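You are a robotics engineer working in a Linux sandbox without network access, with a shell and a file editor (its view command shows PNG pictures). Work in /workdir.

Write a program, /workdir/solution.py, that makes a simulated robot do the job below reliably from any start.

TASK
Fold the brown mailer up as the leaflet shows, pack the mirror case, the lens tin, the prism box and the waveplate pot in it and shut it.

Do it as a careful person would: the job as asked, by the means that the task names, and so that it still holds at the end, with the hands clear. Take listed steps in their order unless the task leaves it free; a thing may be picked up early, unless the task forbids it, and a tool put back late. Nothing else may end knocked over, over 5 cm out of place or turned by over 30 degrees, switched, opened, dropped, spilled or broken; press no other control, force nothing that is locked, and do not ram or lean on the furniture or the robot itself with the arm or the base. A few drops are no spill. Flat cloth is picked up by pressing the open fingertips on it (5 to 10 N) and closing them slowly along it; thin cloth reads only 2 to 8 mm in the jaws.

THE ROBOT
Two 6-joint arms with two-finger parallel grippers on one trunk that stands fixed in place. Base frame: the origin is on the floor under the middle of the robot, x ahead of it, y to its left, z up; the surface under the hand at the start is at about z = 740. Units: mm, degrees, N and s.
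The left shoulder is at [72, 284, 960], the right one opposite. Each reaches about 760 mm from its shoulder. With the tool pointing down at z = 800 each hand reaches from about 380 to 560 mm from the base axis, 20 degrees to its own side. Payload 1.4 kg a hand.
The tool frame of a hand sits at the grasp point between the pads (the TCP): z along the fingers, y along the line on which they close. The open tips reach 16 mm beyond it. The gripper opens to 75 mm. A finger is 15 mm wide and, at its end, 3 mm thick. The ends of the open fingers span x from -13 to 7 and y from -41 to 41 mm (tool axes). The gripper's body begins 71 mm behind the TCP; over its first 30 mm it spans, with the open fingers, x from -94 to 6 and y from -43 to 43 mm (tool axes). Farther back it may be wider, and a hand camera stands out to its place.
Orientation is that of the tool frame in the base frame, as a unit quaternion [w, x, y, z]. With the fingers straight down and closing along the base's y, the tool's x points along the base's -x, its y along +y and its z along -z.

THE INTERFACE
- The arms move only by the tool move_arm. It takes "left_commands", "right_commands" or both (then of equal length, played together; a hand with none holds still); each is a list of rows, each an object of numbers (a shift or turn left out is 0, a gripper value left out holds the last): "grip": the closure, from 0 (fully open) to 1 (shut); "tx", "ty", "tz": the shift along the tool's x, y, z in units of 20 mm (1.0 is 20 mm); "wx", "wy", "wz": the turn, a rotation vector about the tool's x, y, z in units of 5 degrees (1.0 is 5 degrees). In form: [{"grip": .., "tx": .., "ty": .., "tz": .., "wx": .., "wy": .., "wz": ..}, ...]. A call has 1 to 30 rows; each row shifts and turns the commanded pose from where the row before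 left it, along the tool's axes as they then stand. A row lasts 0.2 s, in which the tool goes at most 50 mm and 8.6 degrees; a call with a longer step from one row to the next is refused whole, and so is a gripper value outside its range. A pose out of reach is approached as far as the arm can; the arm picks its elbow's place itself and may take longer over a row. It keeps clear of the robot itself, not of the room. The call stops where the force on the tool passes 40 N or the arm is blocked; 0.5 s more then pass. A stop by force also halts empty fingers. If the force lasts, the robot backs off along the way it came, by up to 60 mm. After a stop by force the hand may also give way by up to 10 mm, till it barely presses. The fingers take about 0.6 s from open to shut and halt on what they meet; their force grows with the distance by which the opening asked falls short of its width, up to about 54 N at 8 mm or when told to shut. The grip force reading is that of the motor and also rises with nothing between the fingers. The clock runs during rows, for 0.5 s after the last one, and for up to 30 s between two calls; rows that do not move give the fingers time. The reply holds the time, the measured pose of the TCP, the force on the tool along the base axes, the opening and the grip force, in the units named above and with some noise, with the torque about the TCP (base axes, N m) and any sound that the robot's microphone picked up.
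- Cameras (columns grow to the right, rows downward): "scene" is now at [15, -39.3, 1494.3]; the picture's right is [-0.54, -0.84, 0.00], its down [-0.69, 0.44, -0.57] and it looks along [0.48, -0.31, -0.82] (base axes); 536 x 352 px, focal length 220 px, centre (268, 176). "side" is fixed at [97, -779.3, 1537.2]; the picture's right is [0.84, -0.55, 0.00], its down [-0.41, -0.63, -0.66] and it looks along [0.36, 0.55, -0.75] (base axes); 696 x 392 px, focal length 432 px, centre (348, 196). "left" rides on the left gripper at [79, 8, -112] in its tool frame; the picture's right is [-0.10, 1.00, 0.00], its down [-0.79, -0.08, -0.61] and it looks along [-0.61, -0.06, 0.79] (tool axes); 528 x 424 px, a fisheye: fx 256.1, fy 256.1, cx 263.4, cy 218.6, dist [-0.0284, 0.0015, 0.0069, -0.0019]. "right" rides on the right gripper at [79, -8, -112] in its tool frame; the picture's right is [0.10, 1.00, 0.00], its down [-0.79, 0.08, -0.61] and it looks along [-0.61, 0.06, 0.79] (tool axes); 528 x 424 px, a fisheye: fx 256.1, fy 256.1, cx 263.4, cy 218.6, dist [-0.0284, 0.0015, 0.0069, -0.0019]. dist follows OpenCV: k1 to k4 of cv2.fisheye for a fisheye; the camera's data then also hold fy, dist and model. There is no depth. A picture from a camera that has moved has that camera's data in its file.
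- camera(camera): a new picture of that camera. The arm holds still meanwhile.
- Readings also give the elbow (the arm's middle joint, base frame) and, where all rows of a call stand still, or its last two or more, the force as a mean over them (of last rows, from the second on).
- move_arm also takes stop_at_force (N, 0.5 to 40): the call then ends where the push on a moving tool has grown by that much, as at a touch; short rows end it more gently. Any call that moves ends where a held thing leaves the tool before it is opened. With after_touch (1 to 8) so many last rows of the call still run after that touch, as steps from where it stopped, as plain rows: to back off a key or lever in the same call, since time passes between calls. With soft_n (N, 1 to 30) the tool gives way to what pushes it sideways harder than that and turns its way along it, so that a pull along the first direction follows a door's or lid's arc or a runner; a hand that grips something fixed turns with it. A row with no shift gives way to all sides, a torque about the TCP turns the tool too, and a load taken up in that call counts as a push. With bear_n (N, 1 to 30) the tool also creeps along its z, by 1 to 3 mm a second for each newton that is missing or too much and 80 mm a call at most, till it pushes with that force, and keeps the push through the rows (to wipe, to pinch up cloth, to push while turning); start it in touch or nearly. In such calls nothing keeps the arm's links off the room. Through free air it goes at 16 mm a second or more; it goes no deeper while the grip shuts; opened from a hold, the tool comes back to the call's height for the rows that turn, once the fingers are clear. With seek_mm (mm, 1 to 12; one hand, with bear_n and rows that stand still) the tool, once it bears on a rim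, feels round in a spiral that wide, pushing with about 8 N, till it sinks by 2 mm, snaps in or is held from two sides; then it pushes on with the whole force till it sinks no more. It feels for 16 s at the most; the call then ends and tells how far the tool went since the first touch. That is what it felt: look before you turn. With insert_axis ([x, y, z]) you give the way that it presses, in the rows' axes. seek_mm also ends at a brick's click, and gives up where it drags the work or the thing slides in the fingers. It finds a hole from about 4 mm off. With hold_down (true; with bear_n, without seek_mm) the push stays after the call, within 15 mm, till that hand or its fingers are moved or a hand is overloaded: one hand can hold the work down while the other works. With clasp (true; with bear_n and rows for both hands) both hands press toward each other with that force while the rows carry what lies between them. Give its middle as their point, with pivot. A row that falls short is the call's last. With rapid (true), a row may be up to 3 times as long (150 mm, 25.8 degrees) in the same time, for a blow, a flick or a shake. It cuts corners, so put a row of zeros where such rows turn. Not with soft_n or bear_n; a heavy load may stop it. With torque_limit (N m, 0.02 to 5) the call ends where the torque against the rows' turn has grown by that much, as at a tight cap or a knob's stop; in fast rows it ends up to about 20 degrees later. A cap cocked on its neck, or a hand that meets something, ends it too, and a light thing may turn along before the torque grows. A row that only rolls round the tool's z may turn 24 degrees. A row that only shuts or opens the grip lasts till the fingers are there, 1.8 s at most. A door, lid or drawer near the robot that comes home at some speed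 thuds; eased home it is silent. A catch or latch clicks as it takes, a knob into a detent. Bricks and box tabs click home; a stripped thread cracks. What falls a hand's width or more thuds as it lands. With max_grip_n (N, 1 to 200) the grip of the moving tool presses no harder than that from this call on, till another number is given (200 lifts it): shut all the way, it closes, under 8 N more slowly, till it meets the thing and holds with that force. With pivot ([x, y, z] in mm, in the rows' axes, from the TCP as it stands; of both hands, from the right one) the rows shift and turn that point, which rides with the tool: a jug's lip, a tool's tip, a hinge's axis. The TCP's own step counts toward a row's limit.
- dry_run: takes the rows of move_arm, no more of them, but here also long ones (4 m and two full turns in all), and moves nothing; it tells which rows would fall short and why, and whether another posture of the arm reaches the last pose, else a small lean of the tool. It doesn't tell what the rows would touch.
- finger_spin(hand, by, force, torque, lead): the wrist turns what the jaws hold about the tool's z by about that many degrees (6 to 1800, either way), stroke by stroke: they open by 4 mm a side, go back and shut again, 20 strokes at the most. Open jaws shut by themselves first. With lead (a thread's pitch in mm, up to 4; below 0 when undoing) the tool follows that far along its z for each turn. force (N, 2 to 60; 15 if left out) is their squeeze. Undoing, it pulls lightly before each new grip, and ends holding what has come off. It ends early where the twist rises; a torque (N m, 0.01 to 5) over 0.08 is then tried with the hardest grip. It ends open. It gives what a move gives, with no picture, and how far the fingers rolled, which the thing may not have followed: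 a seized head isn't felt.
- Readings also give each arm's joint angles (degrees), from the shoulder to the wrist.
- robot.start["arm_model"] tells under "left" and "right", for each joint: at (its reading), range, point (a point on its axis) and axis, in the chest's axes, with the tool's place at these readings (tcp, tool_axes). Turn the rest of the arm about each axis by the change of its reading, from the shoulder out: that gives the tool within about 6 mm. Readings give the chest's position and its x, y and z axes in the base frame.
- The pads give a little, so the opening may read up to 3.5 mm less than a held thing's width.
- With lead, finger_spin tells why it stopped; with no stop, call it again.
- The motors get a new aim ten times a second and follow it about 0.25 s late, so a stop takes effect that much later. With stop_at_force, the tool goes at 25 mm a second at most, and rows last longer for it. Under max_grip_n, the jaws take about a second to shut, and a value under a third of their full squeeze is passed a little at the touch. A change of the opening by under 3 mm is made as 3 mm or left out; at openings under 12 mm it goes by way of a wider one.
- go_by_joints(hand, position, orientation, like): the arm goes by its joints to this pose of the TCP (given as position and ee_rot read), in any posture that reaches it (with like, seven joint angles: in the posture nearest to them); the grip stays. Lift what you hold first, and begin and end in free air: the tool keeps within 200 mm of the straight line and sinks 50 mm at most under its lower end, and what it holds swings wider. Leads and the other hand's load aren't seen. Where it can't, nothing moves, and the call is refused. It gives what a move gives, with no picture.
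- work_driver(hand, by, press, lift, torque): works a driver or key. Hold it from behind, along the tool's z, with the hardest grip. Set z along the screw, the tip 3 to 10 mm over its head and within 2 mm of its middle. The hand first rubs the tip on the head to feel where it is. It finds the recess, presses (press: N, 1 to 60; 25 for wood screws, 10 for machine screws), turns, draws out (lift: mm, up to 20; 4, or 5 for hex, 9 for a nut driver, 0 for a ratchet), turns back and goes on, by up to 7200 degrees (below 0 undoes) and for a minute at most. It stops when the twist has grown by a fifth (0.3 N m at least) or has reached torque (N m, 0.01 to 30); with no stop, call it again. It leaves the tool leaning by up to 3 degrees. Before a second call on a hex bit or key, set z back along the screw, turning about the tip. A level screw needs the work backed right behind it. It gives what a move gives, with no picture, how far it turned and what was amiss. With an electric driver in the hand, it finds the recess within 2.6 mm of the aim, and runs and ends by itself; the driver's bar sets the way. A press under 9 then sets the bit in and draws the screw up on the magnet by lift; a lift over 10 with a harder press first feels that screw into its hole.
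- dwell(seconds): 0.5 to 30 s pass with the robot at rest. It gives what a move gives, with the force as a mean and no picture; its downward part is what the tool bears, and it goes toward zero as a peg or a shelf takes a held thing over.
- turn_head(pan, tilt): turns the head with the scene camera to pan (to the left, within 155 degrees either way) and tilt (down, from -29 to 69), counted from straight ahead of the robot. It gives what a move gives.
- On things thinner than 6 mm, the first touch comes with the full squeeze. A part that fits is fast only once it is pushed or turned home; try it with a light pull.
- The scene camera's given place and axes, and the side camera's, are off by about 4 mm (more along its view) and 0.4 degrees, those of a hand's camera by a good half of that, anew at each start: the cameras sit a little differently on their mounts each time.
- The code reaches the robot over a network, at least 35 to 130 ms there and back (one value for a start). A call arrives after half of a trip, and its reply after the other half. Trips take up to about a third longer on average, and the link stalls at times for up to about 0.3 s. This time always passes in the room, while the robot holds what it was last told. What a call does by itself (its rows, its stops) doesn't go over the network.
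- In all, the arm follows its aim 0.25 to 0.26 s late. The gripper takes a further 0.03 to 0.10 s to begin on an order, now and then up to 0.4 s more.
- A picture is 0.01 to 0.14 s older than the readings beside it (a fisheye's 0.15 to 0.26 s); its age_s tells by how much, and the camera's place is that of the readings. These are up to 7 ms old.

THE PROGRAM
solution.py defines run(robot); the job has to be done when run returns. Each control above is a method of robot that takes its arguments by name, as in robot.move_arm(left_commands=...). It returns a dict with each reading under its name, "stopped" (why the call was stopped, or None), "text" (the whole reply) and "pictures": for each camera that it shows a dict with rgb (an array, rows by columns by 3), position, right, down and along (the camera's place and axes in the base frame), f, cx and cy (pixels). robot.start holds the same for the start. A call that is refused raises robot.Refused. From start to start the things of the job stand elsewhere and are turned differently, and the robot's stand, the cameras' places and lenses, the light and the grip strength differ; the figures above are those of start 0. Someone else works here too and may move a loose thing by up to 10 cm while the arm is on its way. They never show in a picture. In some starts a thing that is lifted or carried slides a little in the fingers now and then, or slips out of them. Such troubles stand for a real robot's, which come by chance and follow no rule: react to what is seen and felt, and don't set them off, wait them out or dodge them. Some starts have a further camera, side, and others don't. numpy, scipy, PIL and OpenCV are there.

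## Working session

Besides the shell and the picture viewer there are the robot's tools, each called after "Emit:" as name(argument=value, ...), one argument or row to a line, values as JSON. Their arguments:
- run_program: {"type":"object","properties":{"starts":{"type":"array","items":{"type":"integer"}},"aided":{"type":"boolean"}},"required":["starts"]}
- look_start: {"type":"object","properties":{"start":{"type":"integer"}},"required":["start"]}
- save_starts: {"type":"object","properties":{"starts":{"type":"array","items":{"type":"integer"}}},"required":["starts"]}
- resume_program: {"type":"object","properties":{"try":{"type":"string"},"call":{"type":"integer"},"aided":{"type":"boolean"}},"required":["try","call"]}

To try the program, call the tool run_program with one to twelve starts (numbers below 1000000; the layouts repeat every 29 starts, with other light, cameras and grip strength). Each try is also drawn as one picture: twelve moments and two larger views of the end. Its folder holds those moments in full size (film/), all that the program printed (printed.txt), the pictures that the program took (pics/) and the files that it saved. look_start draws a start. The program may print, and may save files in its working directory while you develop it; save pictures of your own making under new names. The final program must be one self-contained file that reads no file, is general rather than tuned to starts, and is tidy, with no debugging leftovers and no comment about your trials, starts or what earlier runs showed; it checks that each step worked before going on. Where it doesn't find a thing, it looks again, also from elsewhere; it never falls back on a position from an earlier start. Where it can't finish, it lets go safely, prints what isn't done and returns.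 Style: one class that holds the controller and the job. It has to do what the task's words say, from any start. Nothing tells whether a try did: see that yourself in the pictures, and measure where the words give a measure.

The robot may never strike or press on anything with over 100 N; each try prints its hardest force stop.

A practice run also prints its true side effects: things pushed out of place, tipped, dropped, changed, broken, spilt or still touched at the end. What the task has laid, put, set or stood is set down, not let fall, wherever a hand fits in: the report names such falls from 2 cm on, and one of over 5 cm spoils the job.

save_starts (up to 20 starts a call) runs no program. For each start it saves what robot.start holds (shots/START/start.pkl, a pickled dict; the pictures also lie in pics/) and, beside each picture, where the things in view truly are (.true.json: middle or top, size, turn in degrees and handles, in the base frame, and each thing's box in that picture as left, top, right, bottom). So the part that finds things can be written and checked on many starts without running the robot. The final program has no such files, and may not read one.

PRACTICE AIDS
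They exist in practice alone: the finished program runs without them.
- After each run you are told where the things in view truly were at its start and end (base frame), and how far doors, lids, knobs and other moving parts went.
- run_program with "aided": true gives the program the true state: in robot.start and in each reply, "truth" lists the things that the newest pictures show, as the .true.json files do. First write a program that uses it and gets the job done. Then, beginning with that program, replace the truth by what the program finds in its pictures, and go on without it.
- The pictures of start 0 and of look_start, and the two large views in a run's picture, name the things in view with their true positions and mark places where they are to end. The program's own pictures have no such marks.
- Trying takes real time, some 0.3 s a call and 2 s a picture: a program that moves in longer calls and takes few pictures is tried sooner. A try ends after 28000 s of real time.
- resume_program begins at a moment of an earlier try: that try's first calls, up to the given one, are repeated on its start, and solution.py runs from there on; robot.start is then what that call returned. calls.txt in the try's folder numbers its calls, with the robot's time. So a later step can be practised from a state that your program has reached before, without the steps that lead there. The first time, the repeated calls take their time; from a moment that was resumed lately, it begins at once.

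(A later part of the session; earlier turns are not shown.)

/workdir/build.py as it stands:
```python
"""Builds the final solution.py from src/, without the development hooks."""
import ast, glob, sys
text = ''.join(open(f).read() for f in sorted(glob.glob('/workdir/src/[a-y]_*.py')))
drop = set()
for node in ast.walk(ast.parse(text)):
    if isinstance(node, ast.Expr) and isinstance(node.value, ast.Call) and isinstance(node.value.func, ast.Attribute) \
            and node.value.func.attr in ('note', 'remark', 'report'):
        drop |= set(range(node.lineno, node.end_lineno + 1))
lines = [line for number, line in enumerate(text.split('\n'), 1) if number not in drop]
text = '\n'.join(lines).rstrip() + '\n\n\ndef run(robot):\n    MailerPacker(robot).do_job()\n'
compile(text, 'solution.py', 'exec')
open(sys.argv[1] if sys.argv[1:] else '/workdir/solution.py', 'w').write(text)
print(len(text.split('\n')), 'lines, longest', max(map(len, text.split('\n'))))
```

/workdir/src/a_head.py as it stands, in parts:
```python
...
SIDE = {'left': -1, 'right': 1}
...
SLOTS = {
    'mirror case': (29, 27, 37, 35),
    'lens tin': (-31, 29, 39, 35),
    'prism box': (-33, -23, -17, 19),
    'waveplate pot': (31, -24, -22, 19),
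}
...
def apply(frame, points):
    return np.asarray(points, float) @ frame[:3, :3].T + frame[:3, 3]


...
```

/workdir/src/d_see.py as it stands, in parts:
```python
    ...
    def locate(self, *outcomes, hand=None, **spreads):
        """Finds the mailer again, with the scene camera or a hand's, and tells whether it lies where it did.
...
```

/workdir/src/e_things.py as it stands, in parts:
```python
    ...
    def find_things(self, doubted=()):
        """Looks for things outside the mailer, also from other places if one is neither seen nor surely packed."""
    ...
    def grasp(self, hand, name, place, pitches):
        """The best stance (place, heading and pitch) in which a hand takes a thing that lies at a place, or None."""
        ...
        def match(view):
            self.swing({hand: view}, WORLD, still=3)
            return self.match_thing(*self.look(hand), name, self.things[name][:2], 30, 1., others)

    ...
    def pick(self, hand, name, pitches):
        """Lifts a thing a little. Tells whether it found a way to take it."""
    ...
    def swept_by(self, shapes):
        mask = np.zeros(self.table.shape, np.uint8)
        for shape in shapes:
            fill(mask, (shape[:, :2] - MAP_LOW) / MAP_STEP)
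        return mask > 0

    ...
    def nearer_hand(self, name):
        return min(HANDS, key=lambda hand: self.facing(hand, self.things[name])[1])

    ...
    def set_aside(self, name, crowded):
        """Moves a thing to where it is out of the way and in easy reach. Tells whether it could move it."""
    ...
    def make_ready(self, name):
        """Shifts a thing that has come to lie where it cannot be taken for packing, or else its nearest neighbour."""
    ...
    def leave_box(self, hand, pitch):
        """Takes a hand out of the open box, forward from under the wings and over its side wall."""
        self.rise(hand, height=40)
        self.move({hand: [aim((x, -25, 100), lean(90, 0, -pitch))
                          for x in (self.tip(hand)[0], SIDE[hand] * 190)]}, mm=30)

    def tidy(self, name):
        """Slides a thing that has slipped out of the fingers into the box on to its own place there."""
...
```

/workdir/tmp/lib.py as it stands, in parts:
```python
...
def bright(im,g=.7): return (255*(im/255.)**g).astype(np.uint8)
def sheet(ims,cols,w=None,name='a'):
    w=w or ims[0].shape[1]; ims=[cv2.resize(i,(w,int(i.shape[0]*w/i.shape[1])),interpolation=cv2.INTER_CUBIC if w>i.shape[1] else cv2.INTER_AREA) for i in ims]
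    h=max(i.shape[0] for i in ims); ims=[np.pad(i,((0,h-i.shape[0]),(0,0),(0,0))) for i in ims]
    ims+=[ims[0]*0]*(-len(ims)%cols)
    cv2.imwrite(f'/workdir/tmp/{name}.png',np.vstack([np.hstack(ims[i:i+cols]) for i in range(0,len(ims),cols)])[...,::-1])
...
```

```bash
cd /workdir && cat src/e_things.py
```

```text
    # ------------------------------------------------------------------ the things

    def match_thing(self, picture, camera, name, middle, reach, step, taken=(), inside=False):
        """The best match for a thing within reach of a middle and away from taken places: score, [x, y, yaw]."""
        low, level = np.subtract(middle, reach + 40), TABLE + inside * CARD + HEIGHT
        image = np.log(blur(top_view(picture, camera, low, [2 * reach + 80] * 2, step, level), .7))
        weight = np.ones_like(image)
        if self.angles and not inside:
            box = self.silhouette(camera, self.mailer, self.angles, low, image.shape[:2], step, level)
            weight[grow(box > 0, 3 / step)] = .1
        image = weight * (image - blur(weight * image, SHADE / step) / blur(weight, SHADE / step))
        drift = cast(camera, np.array([*middle, level - HEIGHT]), level) - middle
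        length, width, is_round = THINGS[name][:3]
        yaws = np.arange(0, 90 if length == width else 180, 15 if is_round or reach > 150 else 5)
        templates = [[thing_template(name, yaw, drift, step, BROWN if inside else 1, upturned) for yaw in yaws]
                     for upturned in {False, name in self.fallen}]
        scores = np.max([[cv2.matchTemplate(image, template, cv2.TM_CCOEFF_NORMED) for template in face]
                         for face in templates], 0)
        low = low + step * (len(templates[0][0]) - 1) / 2
        x, y = np.meshgrid(*[start + step * np.arange(count) for start, count in zip(low, scores.shape[:0:-1])])
        allowed = (x > 140) & (x < 780)
        for place in taken:
            allowed &= np.hypot(x - place[0], y - place[1]) > 36
        best = np.array(np.unravel_index((scores * allowed).argmax(), scores.shape))
        peak, between = scores[tuple(best)], np.zeros(3)
        for axis, offset in enumerate(np.eye(3, dtype=int)):
            before, after = (scores[tuple((best + sign * offset) % scores.shape)] for sign in (-1, 1))
            between[axis] = np.clip((after - before) / (2 * max(2 * peak - before - after, 1e-6)), -.5, .5)
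        yaw, row, column = best + between
        return peak, np.array([low[0] + step * column, low[1] + step * row, yaw * yaws[1]])

    def match_things(self, picture, camera, names, taken=()):
        """Searches the whole table for these things. Gives the score and the place of each."""
        taken, found = list(taken), {}
        halves = [(np.array([480, y]), 350) for y in (-350, 350)]
        beside = [(apply(self.mailer, (x, -25, 0))[:2], 70) for x in (-170, 170)]
        while len(found) < len(names):
            matches = []
            for name in set(names) - set(found):
                for middle, reach in halves + beside * (name in self.fallen):
                    place = self.match_thing(picture, camera, name, middle, reach, 3., taken)[1]
                    matches.append((*self.match_thing(picture, camera, name, place[:2], 8, 1.5, taken), name))
            score, place, name = max(matches, key=lambda match: match[0])
            found[name] = score, place
            taken.append(place)
        return found

    def find_things(self, doubted=()):
        """Looks for things outside the mailer, also from other places if one is neither seen nor surely packed."""
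        found, packed = {}, set(self.packed) - set(doubted)
        floor = [(x, y, 0) for x in range(-75, 76, 30) for y in range(-45, 46, 30)]
        inside = list(apply(self.mailer, floor)) if self.angles else []

        def search(picture, camera):
            missing = [name for name in THINGS if name not in found]
            matches = self.match_things(picture, camera, missing, inside + list(found.values()))
            found.update({name: place for name, (score, place) in matches.items()
                          if score > (.66 if name in packed else .55)})
            self.note('things %s' % {name[:4]: round(float(score), 2) for name, (score, place) in matches.items()})
            return all(name in found or name in packed for name in THINGS)

        self.home()
        if not search(*self.glance()):
            self.swing({hand: aim((250, -SIDE[hand] * 230, 1000), lean(SIDE[hand] * 20, -15)) for hand in HANDS}, WORLD)
            complete = search(*self.glance())
            self.home()
            for (x, y, z, heading), hand in product(SEARCH_VIEWS, HANDS):
                if not complete:
                    self.swing({hand: aim((x, -SIDE[hand] * y, z), lean(-SIDE[hand] * heading))}, WORLD, still=2)
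                    complete = search(*self.look(hand))
                    self.home(hand)
        self.things, self.packed = found, [name for name in self.packed if name not in found]

    @staticmethod
    def holding(place, heading, pitch, height, width=None):
        """The waypoint of a hand round a thing, leant back by a pitch, with its fingertips at a height."""
        return aim((*place[:2], TABLE + height), turn(z=heading) @ lean(0, -pitch), width=width)

    def grasp(self, hand, name, place, pitches):
        """The best stance (place, heading and pitch) in which a hand takes a thing that lies at a place, or None."""
        length, width, is_round = THINGS[name][:3]
        bearing = self.facing(hand, place)[0]
        turns = np.arange(0, 360, 15 if is_round else 90 if length == width else 180)
        headings = sorted(wrap(turns + (0 if is_round else place[2] - bearing)), key=abs) + bearing
        others = [footprint(other, lie).astype(np.float32) for other, lie in self.things.items() if other != name]
        for pitch, heading in product(pitches, headings):
            ahead, across = polar(heading), polar(heading + 90)
            low_parts = [(place[:2] + along * ahead + side * (width / 2 + 14) * across, 7)
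                         for along in (-10, 0, 10) for side in (-1, 1)]
            if not -20 < pitch < 40:
                low_parts.append((place[:2] - 3.5 * pitch * ahead, 45))
            clear = all(cv2.pointPolygonTest(other, spot.tolist(), True) < -room
                        for other in others for spot, room in low_parts)
            if clear and self.can_hold(hand, place, heading, pitch):
                return place, heading, pitch
        return None

    def can_hold(self, hand, place, heading, pitch):
        return all(self.reaches(hand, self.holding(place, heading, pitch, height, 75)) for height in (7, 45, 90))

    def sight(self, hand, name, point, heading, pitch):
        """Looks at a thing from above a stance, and from farther back if the hand shades it. Gives score and place."""
        def match(view):
            self.swing({hand: view}, WORLD, still=3)
            return self.match_thing(*self.look(hand), name, self.things[name][:2], 30, 1., others)

        others = [lie for other, lie in self.things.items() if other != name]
        above, behind = (self.holding(point[:2] - back * polar(heading), heading, pitch, 90, 75) for back in (0, 70))
        matches = [match(above)]
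        if matches[0][0] < .6 and self.reaches(hand, behind):
            matches.append(match(behind))
            self.note(f'second look {matches}')
            self.swing({hand: above}, WORLD)
        return max(matches, key=lambda found: found[0])

    def close_in(self, hand, name, plan):
        """Looks at a thing from close by. Gives the stance that plan finds for where it is seen, or None."""
        moved = np.inf
        for _ in range(4):
            place = self.things[name]
            stance = plan(place)
            if stance is None or moved < 25:
                return stance
            score, seen = self.sight(hand, name, *stance)
            self.note(f'see {name} {score:.2f} {seen - place}', thing=(name, seen))
            if score < .48:
                break
            moved, self.things[name] = np.hypot(*(seen - place)[:2]), seen
        return None

    def pick(self, hand, name, pitches):
        """Lifts a thing a little. Tells whether it found a way to take it."""
        stance = self.close_in(hand, name, lambda place: self.grasp(hand, name, place, pitches))
        if stance is None:
            return False
        place, heading, pitch = stance
        self.move({hand: [self.holding(*stance, 40, min(75, THINGS[name][1] + 24))]}, WORLD)
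        self.guide({hand: [self.holding(*stance, 28)]}, (1, 1, 1), WORLD)
        self.move({hand: [self.holding(*stance, 8)]}, WORLD, mm=10, still=1)
        self.note('down', hand, frame=WORLD)
        if self.tool(hand)[2] @ (0, 0, TIP, 1) > TABLE + 15:
            raise RuntimeError(f'the fingers do not get down beside the {name}')
        self.move({hand: [self.holding(*stance, 8, 0)]}, WORLD, still=3)
        self.carrying = hand, name, np.r_[place[:2], heading], pitch
        self.bear([self.holding(*stance, 36)], WORLD, mm=15)
        return True

    def way_out(self, hand, name, place):
        """The shift over the table that takes a thing toward easy reach, and not against others or the mailer."""
        shifts = DRAW * polar(np.arange(0, 360, 15)).T
        tracks = place[:2] + np.multiply.outer((.3, .65, 1), shifts)
        walls = panel_distances(self.angles, apply(inverse(self.mailer), np.dstack([tracks, np.full((3, 24), TABLE)])))
        gaps = [walls + 40, *(np.linalg.norm(tracks - lie[:2], axis=-1) for other, lie in self.things.items()
                              if other != name)]
        costs = np.hypot(*(tracks[-1] - (380, -SIDE[hand] * 400)).T) + np.maximum(85 - np.array(gaps), 0).sum((0, 1))
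        return shifts[costs.argmin()]

    def touch(self, hand, name, place):
        """The best stance in which shut fingertips reach a thing's top and can draw it out, or None."""
        way, bearing = self.way_out(hand, name, place), self.facing(hand, place)[0]
        for lead, pitch, twist in product((0, 4, 8), PITCHES, sorted(range(-160, 180, 20), key=abs)):
            start = place[:2] + lead * unit(way)
            if all(self.reaches(hand, self.holding(point, bearing + twist, pitch, height, width))
                   for point, height, width in ((start, HEIGHT, 0), (start + way, HEIGHT, 0), (start, 90, 75))):
                return start, bearing + twist, pitch
        return None

    def draw(self, hand, track, axes, frame=None, press=4.):
        """Presses shut fingertips on a thing's top and slides it along a track. axes gives the tool's at a point."""
        def touching(point, force=(0, 0, 0), height=0.):
            return aim(point + (0, 0, height), axes(*point[:2]), force, 0)

        down = np.array([0, 0, -press])
        self.guide({hand: [touching(track[0], height=14)]}, (1, 1, 1), frame, mm=15)
        self.move({hand: [touching(track[0]), touching(track[0], down)]}, frame, mm=5)
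        self.note('on top', hand, frame=frame)
        if self.miss(hand)[2] < -6:
            raise RuntimeError('the fingertips have missed the top of the thing')
        path = [touching(point, down + press / 2 * unit(b - a)) for a, b in zip(track, track[1:]) for point in (a, b)]
        self.move({hand: path + [touching(track[-1], down)]}, frame, mm=10, still=1)
        self.note('drawn', hand, frame=frame)

    def draw_out(self, hand, name):
        """Slides a thing that cannot be taken where it lies. Tells whether it could reach it."""
        stance = self.close_in(hand, name, lambda place: self.touch(hand, name, place))
        if stance is None:
            return False
        (start, heading, pitch), way = stance, self.way_out(hand, name, self.things[name])
        self.move({hand: [self.holding(*stance, 75, 0)]}, WORLD, still=3)
        self.draw(hand, np.c_[[start, start + way], [TABLE + HEIGHT] * 2],
                  lambda *_: turn(z=heading) @ lean(0, -pitch), WORLD)
        self.rise(hand, height=90)
        return True

    def holds(self):
        hand, name = self.carrying[:2]
        return abs(self.now[hand + '_width'] - THINGS[name][1] + 1.5) < 5

    def bear(self, path, frame=None, **pace):
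        """Carries the thing that is held along waypoints, and checks that it is still there."""
        self.move({self.carrying[0]: path}, frame, **pace)
        if not self.holds():
            raise RuntimeError(f'the {self.carrying[1]} is not in the fingers')

    def let_go(self):
        """Opens the carrying hand a little wider than its thing and lifts it straight up."""
        (hand, name, *_), self.carrying = self.carrying, None
        here = self.aimed(hand)
        self.move({hand: [aim(apply(here, (0, 0, TIP)), here[:3, :3], width=THINGS[name][1] + 7)]}, WORLD, still=3)
        self.rise(hand, height=40)

    def set_down(self, place):
        """Lowers the thing that is held onto the table at a place [x, y, heading]."""
        hand, _, _, pitch = self.carrying
        self.bear([self.holding(place, place[2], pitch, 14)], WORLD, mm=25)
        self.bear([self.holding(place, place[2], pitch, 6)], WORLD, mm=4, still=1)
        self.let_go()
        self.rise(hand, height=90)

    def crowded(self, goal):
        """The part of the table's map that the mailer and the low hands sweep, on the way to this lie and after."""
        blank = np.concatenate(panel_corners({}))
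        shapes = [apply(frame, blank) for frame in self.way(goal, np.linspace(0, 1, 12))]
        shapes.append(apply(flat(*goal), [(x, y, 0) for x in (-110, 110) for y in (-230, 410)]))
        shapes.append(apply(flat(*UPRIGHT), [(x, y, 0) for x in (-350, 350) for y in (-30, 100)]))
        shapes.append(apply(flat(*UPRIGHT), np.c_[260 * polar(np.arange(0, 360, 15)).T, np.zeros(24)]))
        return self.swept_by(shapes)

    def swept_by(self, shapes):
        mask = np.zeros(self.table.shape, np.uint8)
        for shape in shapes:
            fill(mask, (shape[:, :2] - MAP_LOW) / MAP_STEP)
        return mask > 0

    def bare_table(self):
        """The part of the table's map where a thing can be set down."""
        picture, camera = self.glance()
        light = np.log(blur(top_view(picture, camera, MAP_LOW, MAP_SIZE, MAP_STEP).mean(-1), 1.5))
        blank = grow(self.silhouette(camera, self.mailer, {}, MAP_LOW, light.shape, MAP_STEP) > 0, 20 / MAP_STEP)
        rough = (np.hypot(*np.gradient(light, MAP_STEP)) > .006).astype(np.uint8)
        rough = cv2.morphologyEx(rough, cv2.MORPH_OPEN, np.ones((2, 2), np.uint8))
        rough |= self.hidden(camera, MAP_LOW, light.shape, MAP_STEP)
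        for place in self.things.values():
            cv2.circle(rough, ((place[:2] - MAP_LOW) / MAP_STEP).astype(int).tolist(), int(64 / MAP_STEP), 0, -1)
        patches = cv2.connectedComponents((~grow((rough > 0) & ~blank, 40 / MAP_STEP)).astype(np.uint8))[1]
        return patches == np.bincount(patches[blank])[1:].argmax() + 1

    def nearer_hand(self, name):
        return min(HANDS, key=lambda hand: self.facing(hand, self.things[name])[1])

    def is_ready(self, name, crowded):
        """Whether a thing lies out of the way, where a hand can take it as it is to be packed."""
        place = self.things[name]
        column, row = ((place[:2] - MAP_LOW) / MAP_STEP).astype(int)
        parked = name in self.parked and np.hypot(*(place - self.parked[name])[:2]) < 25
        return ((parked or not grow(crowded, 36 / MAP_STEP)[row, column])
                and self.grasp(self.nearer_hand(name), name, place, [SLOTS[name][3]]) is not None)

    def parking(self, hand, name, pitch, crowded, pitches):
        """The nearest bare place in reach at this pitch where a thing can be taken again at other pitches, or None."""
        spots = MAP_LOW + MAP_STEP * np.argwhere(self.table & ~grow(crowded, 50 / MAP_STEP))[::7, ::-1]
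        for other, place in self.things.items():
            spots = spots[(other == name) | (np.hypot(*(spots - place[:2]).T) > 90)]
        bearings, distances = self.facing(hand, spots)
        strain = np.maximum(np.abs(distances - 385 - pitch / 2) - 50, 0)
        costs = np.hypot(*(spots - self.things[name][:2]).T) + 3 * strain
        best = [index for index in np.argsort(costs) if distances[index] < 470 + 6.5 * pitch][:400:5]
        for twist, index in product((0, 45, -45), best):
            place = np.r_[spots[index], bearings[index] + twist]
            if self.can_hold(hand, place, place[2], pitch) and self.grasp(hand, name, place, pitches):
                return place
        return None

    def arc(self, hand, start, end, pitch, height):
        """Waypoints that carry a thing round an arm's foot, from one place [x, y, heading] to another."""
        foot, ends = self.arms[hand].points[0][:2], []
        for place in (start, end):
            bearing, distance = self.facing(hand, place)
            ends.append((bearing, distance, wrap(place[2] - bearing)))
        path = [self.holding(foot + distance * polar(bearing), bearing + twist, pitch, height)
                for bearing, distance, twist in np.linspace(*ends, 9)[1:]]
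        return [self.skirt(hand, waypoint) for waypoint in path[:-1]] + path[-1:]

    def set_aside(self, name, crowded):
        """Moves a thing to where it is out of the way and in easy reach. Tells whether it could move it."""
        hand = self.nearer_hand(name)
        if not self.pick(hand, name, PITCHES):
            return self.draw_out(hand, name)
        start, pitch = self.carrying[2:]
        place = self.parking(hand, name, pitch, crowded, [SLOTS[name][3]])
        if place is not None:
            self.parked[name] = place
        else:
            covered = self.swept_by([apply(self.mailer, np.concatenate(panel_corners(self.angles)))])
            place = self.parking(hand, name, pitch, covered, PITCHES[:PITCHES.index(pitch) or 1])
        if place is None:
            raise RuntimeError(f'there is no room for the {name}')
        self.bear(self.arc(hand, start, place, pitch, 36), WORLD, mm=25)
        self.set_down(place)
        return True

    def make_ready(self, name):
        """Shifts a thing that has come to lie where it cannot be taken for packing, or else its nearest neighbour."""
        crowded = self.swept_by([apply(self.mailer, [(x, y, 0) for x in (-200, 200) for y in (-150, 150)])])
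        for _ in range(3):
            place = self.parked[name] = self.things.get(name)
            if place is None or self.is_ready(name, crowded):
                return
            for other in sorted(self.things, key=lambda other: np.hypot(*(self.things[other] - place)[:2])):
                if self.set_aside(other, crowded):
                    break
            self.find_things()

    def leave_box(self, hand, pitch):
        """Takes a hand out of the open box, forward from under the wings and over its side wall."""
        self.rise(hand, height=40)
        self.move({hand: [aim((x, -25, 100), lean(90, 0, -pitch))
                          for x in (self.tip(hand)[0], SIDE[hand] * 190)]}, mm=30)

    def tidy(self, name):
        """Slides a thing that has slipped out of the fingers into the box on to its own place there."""
        def axes(x, y):
            return lean(90, -x / 5, -np.interp(y, (-17, 27), (19, 35)))

        self.tidied.add(name)
        place, (x, entry, y, pitch) = self.look_inside().get(name), SLOTS[name]
        self.home()
        if place is None:
            return
        start = apply(inverse(self.mailer), (*place[:2], TABLE + CARD + HEIGHT))
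        self.note(f'tidy {name} from {start}')
        if np.hypot(*start[:2] - (x, y)) > 12:
            hand, holder = self.assign('right' if start[0] > 0 else 'left')
            self.hold_wall(holder)
            self.side, lead = 1, np.clip(start, (-67, -35, 0), (67, 35, 99)) - start
            track = np.array([start, (x, min(start[1], entry), start[2]), (x, y, start[2])]) + lead
            self.swing({hand: aim((SIDE[hand] * 190, -25, 100), axes(0, -25), width=0)})
            self.move({hand: [aim((track[0, 0], -25, 100), axes(track[0, 0], -25)),
                              aim((*track[0, :2], 50), axes(*track[0, :2]))]}, mm=20)
            self.draw(hand, track, axes)
            self.leave_box(hand, pitch)
            self.rise(holder, height=140)
            self.note('tidied', thing=(name, apply(self.mailer, (x, y, 0))))

    def put_in(self, name):
        """Takes a thing from the table and sets it down in its place in the box."""
        def placing(x, y, height):
            return aim((x, y, height), lean(90, 0, -pitch))

        self.straighten()
        self.find_things()
        if name in self.things:
            self.locate(lid=2, tuck_flap=3)
            self.make_ready(name)
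        elif name in self.packed and name not in self.tidied:
            self.tidy(name)
        if name not in self.things:
            return
        hand, (x, entry, y, pitch) = self.nearer_hand(name), SLOTS[name]
        self.side, beside = 1, SIDE[hand] * 190
        if not self.pick(hand, name, [pitch]):
            raise RuntimeError(f'the {name} cannot be taken')
        end = np.r_[apply(self.mailer, (beside, -25, 0))[:2], yaw_of(self.mailer) + 90]
        self.bear(self.arc(hand, self.carrying[2], end, pitch, 36), WORLD, mm=30)
        self.packed.append(name)
        del self.things[name]
        self.bear([placing(beside, -25, 92), placing(x / 2, -25, 92), placing(x / 2, entry, 45)], mm=25)
        self.guide({hand: [placing(x, entry, 38)]}, (1, 1, 0), mm=10)
        for nudge in (0, -5, -10, 5):
            self.bear([placing(x, entry + nudge, 38), placing(x, entry + nudge, 16)], mm=6, still=1)
            if self.miss(hand)[2] < 7:
                break
            self.note('blocked', hand)
        self.bear([placing(x, y, 16), placing(x, y, 9)], mm=4, still=1)
        self.note('placed', hand)
        if self.miss(hand)[2] > 30:
            raise RuntimeError(f'the {name} does not get down into the box')
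        self.let_go()
        self.leave_box(hand, pitch)
        self.note('packed', thing=(name, apply(self.mailer, (x, y, 0))))

    def look_inside(self, hand='left'):
        """Looks into the open box from above. Gives the places of the packed things that are seen in it."""
        self.side, found = 1, {}
        beside, above = (aim((x, -50, 128), lean(90), width=75) for x in (-190, 0))
        self.swing({hand: beside})
        self.move({hand: [above]}, still=2)
        picture, camera = self.look(hand)
        self.move({hand: [beside]})
        for name in self.packed:
            score, place = self.match_thing(picture, camera, name, self.mailer[:2, 3], 85, 1.5, found.values(),
                                            inside=True)
            self.note(f'inside {name} {score:.2f}', thing=(name, place))
            if score > .43:
                found[name] = place
        return found

    def take_back(self):
        """Puts a thing that is still in the fingers after a mishap back where it lay."""
        hand, name, place, pitch = self.carrying
        if self.holds():
            if name in self.packed:
                self.leave_box(hand, pitch)
                self.packed.remove(name)
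            tool = self.tool(hand)
            here = np.r_[apply(tool, (0, 0, TIP))[:2], yaw_of(tool) + 180]
            self.bear(self.arc(hand, here, place, pitch, 36), WORLD, mm=25)
            self.set_down(place)
        else:
            self.fallen |= {name} & set(self.packed)
            self.let_go()
```

```bash
cd /workdir && cat tmp/t13.py; cat tmp/t14.py; cat tmp/lib.py; tail -60 runs/100_start350/calls.txt | cut -c1-150; ls runs/100_start350/pics | tail -30
```

```text
exec(open('/workdir/tmp/lib.py').read())
out=[]
for st in sys.argv[2:]:
    run=f'/workdir/runs/{sys.argv[1]}_start{st}'
    C=[l.split() for l in open(run+'/calls.txt') if re.match(r'\d+ ',l)]
    cams=[int(c[0]) for c in C if c[-1]=='camera']
    fs=sorted(glob.glob(run+'/pics/*.png'),key=lambda f:int(os.path.basename(f).split('_')[0]))
    fs=[f for f in fs if not os.path.basename(f).startswith('000')]
    fs=fs[-len(cams):]
    s=''
    for c,f in zip(cams,fs):
        if c>len(C)-230: s+=f'{c}{os.path.basename(f).split("_")[1][0]} '
    print(st,len(cams),len(fs),s)
exec(open('/workdir/tmp/lib.py').read())
out=[]
for st,c0,c1,show in ((336,451,473,(449,451,478,489)),(337,429,451,(427,429,456,467)),(338,353,375,(351,353,380,391))):
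    run=f'/workdir/runs/095_start{st}'
    C=[l.split() for l in open(run+'/calls.txt') if re.match(r'\d+ ',l)]
    cams=[int(c[0]) for c in C if c[-1]=='camera']
    fs=sorted(glob.glob(run+'/pics/*.png'),key=lambda f:int(os.path.basename(f).split('_')[0]))[-len(cams):]
    P=dict(zip(cams,fs)); T={int(c[0]):(float(c[1]),c[-1]) for c in C}
    print(st,' '.join(f'{T[c][1][0]}{T[c][0]-T[c-1][0]:.1f}' for c in range(c0,c1+1)))
    print('  normal',' '.join(f'{T[c][1][0]}{T[c][0]-T[c-1][0]:.1f}' for c in range(show[-1],show[-1]+18)))
    for c in show:
        im=bright(cv2.imread(P[c])[...,::-1]).copy(); cv2.putText(im,f'{st} {c}',(8,40),0,1.1,(255,255,0),3); out.append(cv2.resize(im,(536,400)))
sheet(out,4,400)
import glob,pickle,sys,os
exec(''.join(open(f).read() for f in sorted(glob.glob('/workdir/src/[a-y]_*.py')))+open('/workdir/dev/devx.py').read())
def blank(st=24):
    class R: start=pickle.load(open(f'/workdir/shots/{st}/start.pkl','rb'))
    return Dev(R)
def last(k=-1): return sorted(glob.glob('/workdir/runs/*'))[k]
def load(run=None): return pickle.load(open((run or last())+'/log.pkl','rb'))
def bright(im,g=.7): return (255*(im/255.)**g).astype(np.uint8)
def sheet(ims,cols,w=None,name='a'):
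    w=w or ims[0].shape[1]; ims=[cv2.resize(i,(w,int(i.shape[0]*w/i.shape[1])),interpolation=cv2.INTER_CUBIC if w>i.shape[1] else cv2.INTER_AREA) for i in ims]
    h=max(i.shape[0] for i in ims); ims=[np.pad(i,((0,h-i.shape[0]),(0,0),(0,0))) for i in ims]
    ims+=[ims[0]*0]*(-len(ims)%cols)
    cv2.imwrite(f'/workdir/tmp/{name}.png',np.vstack([np.hstack(ims[i:i+cols]) for i in range(0,len(ims),cols)])[...,::-1])
def trace(L,a=0,b=9999):
    for e in L:
        if a<=e['call']<=b and 'brown mailer' in e['T']:
            m=e['T']['brown mailer']; print(e['call'],e['name'],m['centre'],m['yaw'],m['tilt'],[np.round(e['now'][h+'_position']).tolist() for h in HANDS],' '.join('%s=%.0f'%(v,e['T']['brown mailer '+k]['now']) for k,v in SHORT.items() if 'brown mailer '+k in e['T'] and v in ('FW','BW','LID','TK','LW','RW')))
480 969.4 s move_arm
481 971.0 s move_arm
482 972.0 s move_arm
483 974.4 s move_arm
484 975.2 s go_by_joints
485 976.0 s go_by_joints
486 979.2 s move_arm
487 981.4 s move_arm
488 981.5 s camera
489 983.3 s move_arm
490 986.6 s move_arm
491 987.4 s go_by_joints
492 988.2 s go_by_joints
493 988.3 s camera
494 991.5 s move_arm
495 992.3 s go_by_joints
496 993.1 s go_by_joints
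497 993.2 s camera
498 994.4 s move_arm
499 995.1 s go_by_joints
500 995.9 s go_by_joints
501 996.0 s camera
502 998.3 s camera
503 1002.0 s move_arm
504 1002.1 s camera
505 1003.4 s move_arm
506 1004.6 s move_arm
507 1006.5 s move_arm
508 1007.5 s move_arm
509 1008.6 s move_arm
510 1009.9 s move_arm
511 1011.6 s move_arm
512 1013.2 s move_arm
513 1014.2 s move_arm
514 1016.6 s move_arm
515 1017.4 s go_by_joints
516 1018.2 s go_by_joints
517 1021.4 s move_arm
518 1023.6 s move_arm
519 1023.7 s camera
520 1025.5 s move_arm
521 1028.8 s move_arm
522 1029.7 s go_by_joints
523 1030.5 s go_by_joints
524 1030.5 s camera
525 1033.7 s move_arm
526 1034.5 s go_by_joints
527 1035.4 s go_by_joints
528 1035.5 s camera
529 1037.1 s move_arm
530 1038.3 s move_arm
531 1040.1 s move_arm
532 1041.1 s move_arm
533 1042.3 s move_arm
534 1043.5 s move_arm
535 1045.3 s move_arm
536 1046.3 s move_arm
537 1047.5 s move_arm
538 1048.3 s go_by_joints
539 1049.1 s go_by_joints
489_left.json
489_left.png
494_scene.json
494_scene.png
498_scene.json
498_scene.png
502_scene.json
502_scene.png
503_scene.json
503_scene.png
505_right.json
505_right.png
520_left.json
520_left.png
525_scene.json
525_scene.png
529_scene.json
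529_scene.png
533_scene.json
533_scene.png
534_scene.json
534_scene.png
536_right.json
536_right.png
551_left.json
551_left.png
556_scene.json
556_scene.png
560_scene.json
560_scene.png
```

```bash
cd /workdir && cat > tmp/t19.py <<'E'
exec(open('/workdir/tmp/lib.py').read())
run='/workdir/runs/100_start350'
C=[l.split() for l in open(run+'/calls.txt') if re.match(r'\d+ ',l)]
cams=[int(c[0]) for c in C if c[-1]=='camera']
fs=sorted(glob.glob(run+'/pics/*.png'),key=lambda f:int(os.path.basename(f).split('_')[0]))[-len(cams):]
P=dict(zip(cams,fs)); T={int(c[0]):(float(c[1]),c[-1]) for c in C}
print([(c,os.path.basename(P[c])) for c in cams if c>400])
print(' '.join(f'{c}{T[c][1][0]}{T[c][0]-T[c-1][0]:.1f}' for c in range(405,480)))
out=[]
for c in [c for c in cams if c>415 and 'left' not in P[c]][:12]:
    im=bright(cv2.imread(P[c])[...,::-1]).copy(); cv2.putText(im,f'{c}',(8,40),0,1.1,(255,255,0),3); out.append(cv2.resize(im,(536,400)))
sheet(out,4,400)
E
python3 tmp/t19.py
```

```text
[(401, '433_scene.png'), (402, '434_scene.png'), (404, '436_right.png'), (426, '458_left.png'), (431, '463_scene.png'), (435, '467_scene.png'), (439, '471_scene.png'), (440, '472_scene.png'), (442, '474_right.png'), (457, '489_left.png'), (462, '494_scene.png'), (466, '498_scene.png'), (470, '502_scene.png'), (471, '503_scene.png'), (473, '505_right.png'), (488, '520_left.png'), (493, '525_scene.png'), (497, '529_scene.png'), (501, '533_scene.png'), (502, '534_scene.png'), (504, '536_right.png'), (519, '551_left.png'), (524, '556_scene.png'), (528, '560_scene.png')]
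405m1.1 406m0.8 407m1.3 408m1.8 409m0.9 410m1.8 411m1.1 412m1.1 413m1.3 414m1.7 415m1.1 416m1.2 417m1.1 418m1.9 419m1.6 420m1.0 421m2.6 422g0.8 423g0.8 424m3.2 425m2.2 426c0.1 427m1.8 428m3.3 429g0.8 430g0.8 431c0.1 432m3.1 433g0.8 434g0.8 435c0.1 436m1.3 437g0.8 438g0.8 439c0.1 440c2.5 441m3.8 442c0.1 443m1.3 444m1.2 445m1.8 446m1.0 447m1.2 448m1.2 449m1.8 450m1.6 451m1.0 452m2.4 453g0.8 454g0.8 455m3.2 456m2.2 457c0.1 458m1.8 459m3.3 460g0.8 461g0.8 462c0.1 463m3.1 464g0.7 465g0.9 466c0.1 467m1.1 468g0.8 469g0.8 470c0.1 471c2.2 472m3.7 473c0.1 474m1.3 475m1.2 476m1.8 477m1.0 478m1.3 479m1.1
```

View /workdir/tmp/a.png

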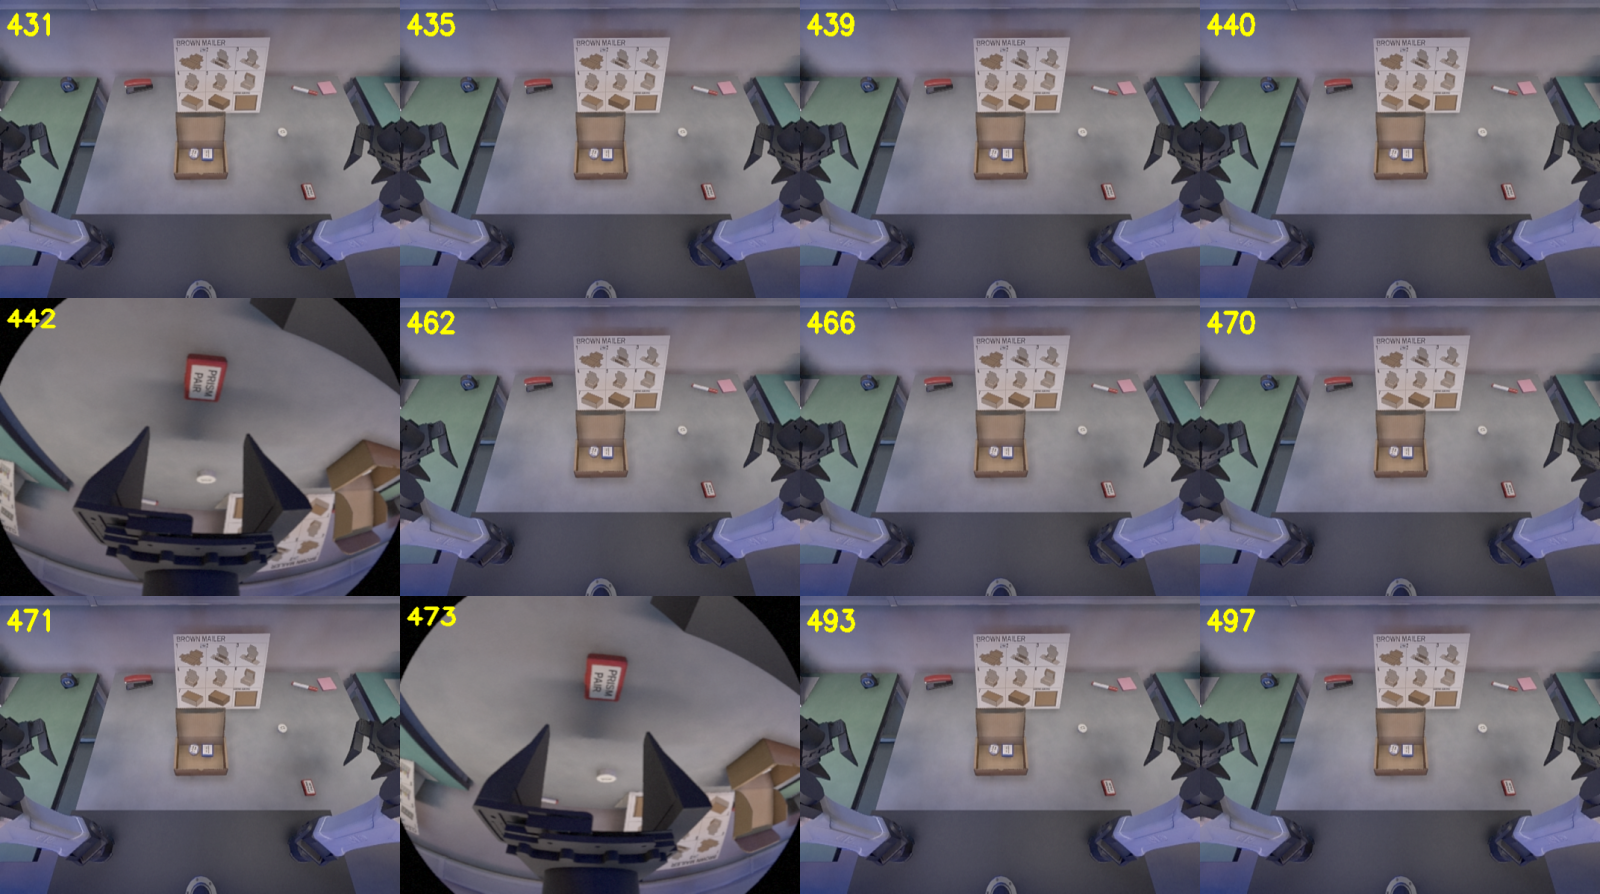

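```bash
cd /workdir && cp -r src old/src_100 && python3 - <<'E'
p='src/e_things.py'; t=open(p).read()
a=t.index("    def make_ready(self, name):"); b=t.index("    def leave_box(self")
t=t[:a]+'''    def fetch(self, name, pitch):
        """Lifts a thing at a pitch. Where it cannot be taken so, shifts it first, or else its nearest neighbour."""
        self.locate(lid=2, tuck_flap=3)
        crowded = self.swept_by([apply(self.mailer, [(x, y, 0) for x in (-200, 200) for y in (-150, 150)])])
        for _ in range(4):
            hand = self.nearer_hand(name)
            if self.pick(hand, name, [pitch]):
                return hand
            place = self.things[name]
            if self.grasp(hand, name, place, [pitch]) is None:
                for other in sorted(self.things, key=lambda other: np.hypot(*(self.things[other] - place)[:2])):
                    if self.set_aside(other, crowded):
                        break
            self.find_things()
            if name not in self.things:
                break
        raise RuntimeError(f'the {name} cannot be taken')

'''+t[b:]
old=t[t.index("        if name in self.things:\n            self.locate(lid=2"):t.index("        end = np.r_[apply(self.mailer, (beside")]
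new='''        if name not in self.things:
            if name in self.packed and name not in self.tidied:
                self.tidy(name)
            return
        x, entry, y, pitch = SLOTS[name]
        hand = self.fetch(name, pitch)
        self.side, beside = 1, SIDE[hand] * 190
'''
t=t.replace(old,new)
open(p,'w').write(t)
E
diff old/src_100/e_things.py src/e_things.py; grep -n "make_ready\|self.side" src/*.py dev/devx.py | cut -c1-150; cat dev/fault.py | head -60; cat dev/devx.py | head -120
```

```text
303,304c303,305
<     def make_ready(self, name):
<         """Shifts a thing that has come to lie where it cannot be taken for packing, or else its nearest neighbour."""
---
>     def fetch(self, name, pitch):
>         """Lifts a thing at a pitch. Where it cannot be taken so, shifts it first, or else its nearest neighbour."""
>         self.locate(lid=2, tuck_flap=3)
306,312c307,315
<         for _ in range(3):
<             place = self.parked[name] = self.things.get(name)
<             if place is None or self.is_ready(name, crowded):
<                 return
<             for other in sorted(self.things, key=lambda other: np.hypot(*(self.things[other] - place)[:2])):
<                 if self.set_aside(other, crowded):
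<                     break
---
>         for _ in range(4):
>             hand = self.nearer_hand(name)
>             if self.pick(hand, name, [pitch]):
>                 return hand
>             place = self.things[name]
>             if self.grasp(hand, name, place, [pitch]) is None:
>                 for other in sorted(self.things, key=lambda other: np.hypot(*(self.things[other] - place)[:2])):
>                     if self.set_aside(other, crowded):
>                         break
313a317,319
>             if name not in self.things:
>                 break
>         raise RuntimeError(f'the {name} cannot be taken')
353,357d358
<         if name in self.things:
<             self.locate(lid=2, tuck_flap=3)
<             self.make_ready(name)
<         elif name in self.packed and name not in self.tidied:
<             self.tidy(name)
358a360,361
>             if name in self.packed and name not in self.tidied:
>                 self.tidy(name)
360c363,364
<         hand, (x, entry, y, pitch) = self.nearer_hand(name), SLOTS[name]
---
>         x, entry, y, pitch = SLOTS[name]
>         hand = self.fetch(name, pitch)
362,363d365
<         if not self.pick(hand, name, [pitch]):
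<             raise RuntimeError(f'the {name} cannot be taken')
src/b_arm.py:13:        self.side = 1             # -1 while waypoints are mirrored, for the mailer's other side
src/b_arm.py:132:        return self.mailer @ np.diag([self.side, 1., 1., 1.])
src/b_arm.py:148:        self.tabs['right' if self.side > 0 else 'left'] += sounds.count('click')
src/c_fold.py:6:        self.side = SIDE[worker]
src/c_fold.py:83:        self.swing({hand: aim((SIDE[hand] * self.side * 230, -60, 150), lean(90))})
src/c_fold.py:91:        mirror = np.diag([self.side, 1., 1., 1.])
src/e_things.py:342:            self.side, lead = 1, np.clip(start, (-67, -35, 0), (67, 35, 99)) - start
src/e_things.py:365:        self.side, beside = 1, SIDE[hand] * 190
src/e_things.py:387:        self.side, found = 1, {}
src/f_job.py:203:            *[(f'raise the {hand} side', self.raise_side, self.side_is_raised, hand) for hand in (second, first)],
src/f_job.py:205:            *[(f'roll the {hand} side in', self.roll_side, self.side_is_locked, hand) for hand in (first, second)],
import random
SIZES={3:26,4:11,5:9,6:19,7:15,8:6,9:14,10:5,11:11,12:19,13:14,14:10,15:12,16:20,17:20,18:20,19:20,20:27}
class Faulty(Dev):
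    countdown=None; chance=.45; only=None
    def call(s,name,**kw):
        r=super().call(name,**kw)
        if s.countdown is not None and name=='move_arm':
            s.countdown-=1
            if s.countdown<=0:
                s.countdown=None; f=sys._getframe(1); where=[]
                while f and f.f_code.co_name!='attempt':
                    if f.f_code.co_name not in('send','move','<genexpr>'): where.append(f'{f.f_code.co_name}:{f.f_lineno}')
                    f=f.f_back
                if s.rng.random()<.6:
                    s.send({h:[(s.arms[h].command,s.read_tool(h),s.arms[h].width)]*2 for h in HANDS})
                    for h in HANDS:
                        c=s.log[-2]['now']; now=s.now; s.now=c; s.resync(h); s.now=now
                    where.append('(stop)')
                raise RuntimeError('INJECTED '+' '.join(where))
        return r
    def attempt(s,purpose,action,check,*a):
        k=[st[0] for st in s.steps()].index(purpose)
        if k not in s.seen and k in SIZES and (s.only is None or k in s.only) and s.rng.random()<s.chance: s.countdown=s.rng.randint(1,SIZES[k])
        s.seen.add(k)
        def act(*a):
            try: action(*a)
            finally: s.countdown=None
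        return super().attempt(purpose,act,check,*a)
import sys
def job(robot):
    global D
    D=s=Faulty(robot); s.seen=set(); s.rng=random.Random(int(robot.start['pictures']['scene']['rgb'].sum())); s.go()

import pickle, os
np.set_printoptions(precision=1, suppress=True, linewidth=200)
SHORT={'front wall':'FW','back wall':'BW','lid':'LID','tuck flap':'TK','left front ear':'LFE','right front ear':'RFE','left back ear':'LBE','right back ear':'RBE','left outer wall':'LO','left wall top':'LT','left inner wall':'LI','right outer wall':'RO','right wall top':'RT','right inner wall':'RI','left lid wing':'LW','right lid wing':'RW'}
def tidy(o): return re.sub(r'\[ +','[',re.sub(r' +',' ',o.replace('. ',' ').replace('.]',']').replace('-0 ','0 ').replace('-0]','0]')))
class Dev(MailerPacker):
    side=1; gauge=np.eye(4)
    def __init__(s, robot, state=None):
        s.log=[]; s.calls=0; s.T={}; s.shown={}; s.lines=[]
        if state:
            s.pan=0; s.clicked=dict.fromkeys(HANDS,0); s.fallen=set(); s.tidied=set(); s.holder=None; s.grip=-68; s.first='right'; s.__dict__.update(pickle.load(open(f'/workdir/{state}.pkl','rb'))); s.robot=robot; s.now=robot.start if 'left_position' in robot.start else s.now
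        else: super().__init__(robot)
        for a in s.arms.values(): a.errors=np.r_[a.errors,0,0,0][:19]
        s.lines=[]; s.take(robot.start)
    def say(s,o): s.lines.append(tidy(o))
    def remark(s,c,o):
        if c: s.say('  ! '+o)
    def take(s,r):
        s.T.update({t['name']:t for t in r.get('truth',[])})
    def call(s,name,**kw):
        r=super().call(name,**kw); s.calls+=1; s.take(r)
        for l in r['text'].split('\n'):
            if not l.startswith(('left_','right_','chest','head','clock','taken')) and 'allow a turn' not in l and 'stops so far' not in l and 'hardest press' not in l and l.strip(): s.say(f'   >> {s.calls} {l[:200]}')
        s.log.append(dict(name=name,call=s.calls,reply=r,now={k:v for k,v in s.now.items() if k not in('pictures','truth')},errors={h:a.errors.copy() for h,a in s.arms.items()},mailer=s.mailer.copy(),T=dict(s.T),angles=dict(s.angles),eye=s.eye_error.copy(),things=dict(s.things),clutter=s.clutter))
        return r
    def keep(s,name):
        s.say(f'== state {name} {s.steps()[name][0]} call {s.calls}')
        pickle.dump({k:v for k,v in s.__dict__.items() if k not in ('robot','log')},open(f'{name}.pkl','wb'))
    def go(s,after=None,until=None):
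        for k in range(0 if after is None else int(after)+1,len(s.steps()) if until is None else int(until)+1):
            st=s.steps()[k]
            for n in range(TRIES):
                if s.attempt(*st): break
                s.say(f'RETRY {st[0]} #{s.calls}')
            else: raise RuntimeError('could not '+st[0])
            s.keep(k)
    def save(s): pickle.dump(s.log,open('log.pkl','wb')); open('notes.txt','w').write('\n'.join(s.lines)+'\n')
    def pic(s,c='scene'):
        try: return s.look(c) if c in HANDS else s.call('camera',camera=c)
        except RuntimeError: return None
    def true_lie(s):
        m=s.T['brown mailer']; return [m['centre'][0],m['centre'][1],m['yaw']]
    def sync(s): s.mailer=flat(*s.true_lie())
    def ang(s): return {v:s.T['brown mailer '+k]['now'] for k,v in SHORT.items() if 'brown mailer '+k in s.T}
    def note(s,tag,*hands,frame=None,thing=None):
        o=f'{tag} #{s.calls}'; frame=s.work() if frame is None else frame
        if 'brown mailer' in s.T:
            m=s.T['brown mailer']; D=inverse(s.mailer)@s.gauge@flat(*s.true_lie()); o+=f' d={D[0,3]:.0f},{D[1,3]:.0f},{yaw_of(D):.0f}'+(f' tilt {m["tilt"]}' if m.get('tilt') else '')
            for k,v in s.ang().items():
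                if abs(v-s.shown.get(k,0))>1.5: o+=f' {k}={v:.0f}'; s.shown[k]=v
        if thing and thing[0] in s.T: t=s.T[thing[0]]; o+=f' true-est {apply(s.gauge,t["centre"])[:2]-thing[1][:2]} z{t["centre"][2]:.0f} yaw {t["yaw"]:.0f} tilt {t["tilt"]}'
        for h in hands:
            want=apply(inverse(frame)@s.true_chain(h,s.arms[h].joints)[0],(0,0,TIP)); tip=apply(inverse(frame)@s.tool(h),(0,0,TIP))
            o+=f' | {h[0]} {tip.round(0)} e{(tip-want).round(0)} F{(np.array(s.now[h+"_contact_force"])@frame[:3,:3]).round(0)} w{s.now[h+"_width"]:.1f}'
        s.say(o)
    def report(s,fits,fit,spreads):
        s.log and s.log[-1].setdefault('fits',[]).append((s.mailer.copy(),dict(s.angles),s.eye_error.copy(),spreads,(fit.state[0],dict(fit.state[1]))))
        A=s.ang(); old=s.mailer; s.mailer=fit.state[0]
        s.note(f'  fit {fit.agrees:.2f}'+(' w'+'/'.join(str(int(f.wrong)) for f in fits) if len(fits)>1 else '')+''.join(f" {v}~{fit.state[1].get(k,0):.0f}"+(f"({A[v]:.0f})" if v in A else '') for k,v in ((k.replace('lid wing','wing'),v) for k,v in SHORT.items()) if k in spreads)); s.mailer=old
    def calibrate(s,views):
        super().calibrate(views)
        if 'brown mailer' in s.T: s.gauge=s.mailer@inverse(flat(*s.true_lie()))
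        s.say(f'cal {[a.errors[:6].round(1) for a in s.arms.values()]} eye {s.eye_error} gauge {np.r_[s.mailer[:2,3]-s.true_lie()[:2],yaw_of(s.gauge)] if "brown mailer" in s.T else ""}')
def run(robot):
    global D
    D=None
    try: job(robot); print('DONE',D.calls)
    except Exception as e:
        import traceback; o=f'ABORT #{D.calls} {e!r} '+' '.join(f'{f.name}:{f.lineno}' for f in traceback.extract_tb(e.__traceback__)[2:]); print(o); D.say(o); D.pic('scene'); D.pic('side'); D.note('end')
    finally:
        if D is not None: D.save()
def dev(robot,state=None):
    global D
    D=Dev(robot,state); return D
```

```bash
cd /workdir && python3 build.py && cp solution.py old/final_101.py && python3 - <<'E'
import ast,builtins
t=open('/workdir/solution.py').read(); tree=ast.parse(t)
defs=[n.name for n in ast.walk(tree) if isinstance(n,ast.FunctionDef)]
used={n.id for n in ast.walk(tree) if isinstance(n,ast.Name) and isinstance(n.ctx,ast.Load)}|{n.attr for n in ast.walk(tree) if isinstance(n,ast.Attribute)}
print('unused defs',[d for d in defs if d not in used])
stored={n.id for n in ast.walk(tree) if isinstance(n,ast.Name) and isinstance(n.ctx,ast.Store)}|{a.arg for n in ast.walk(tree) if isinstance(n,ast.arguments) for a in n.args+n.kwonlyargs+[x for x in (n.vararg,n.kwarg) if x]}
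print('unused names',stored-used)
imports={a.asname or a.name for n in ast.walk(tree) if isinstance(n,(ast.Import,ast.ImportFrom)) for a in n.names}
print('undefined',{n.id for n in ast.walk(tree) if isinstance(n,ast.Name)}-stored-set(defs)-imports-set(dir(builtins)))
selfattr={n.attr for n in ast.walk(tree) if isinstance(n,ast.Attribute) and isinstance(n.value,ast.Name) and n.value.id=='self'}
sets={n.attr for n in ast.walk(tree) if isinstance(n,ast.Attribute) and isinstance(n.ctx,ast.Store)}
print('missing attrs',selfattr-sets-set(defs))
E
```

```text
1938 lines, longest 120
unused defs ['run', '__init__']
unused names {'_'}
undefined {'refusal', 'trouble', 'mishap', 'MailerPacker'}
missing attrs set()
```

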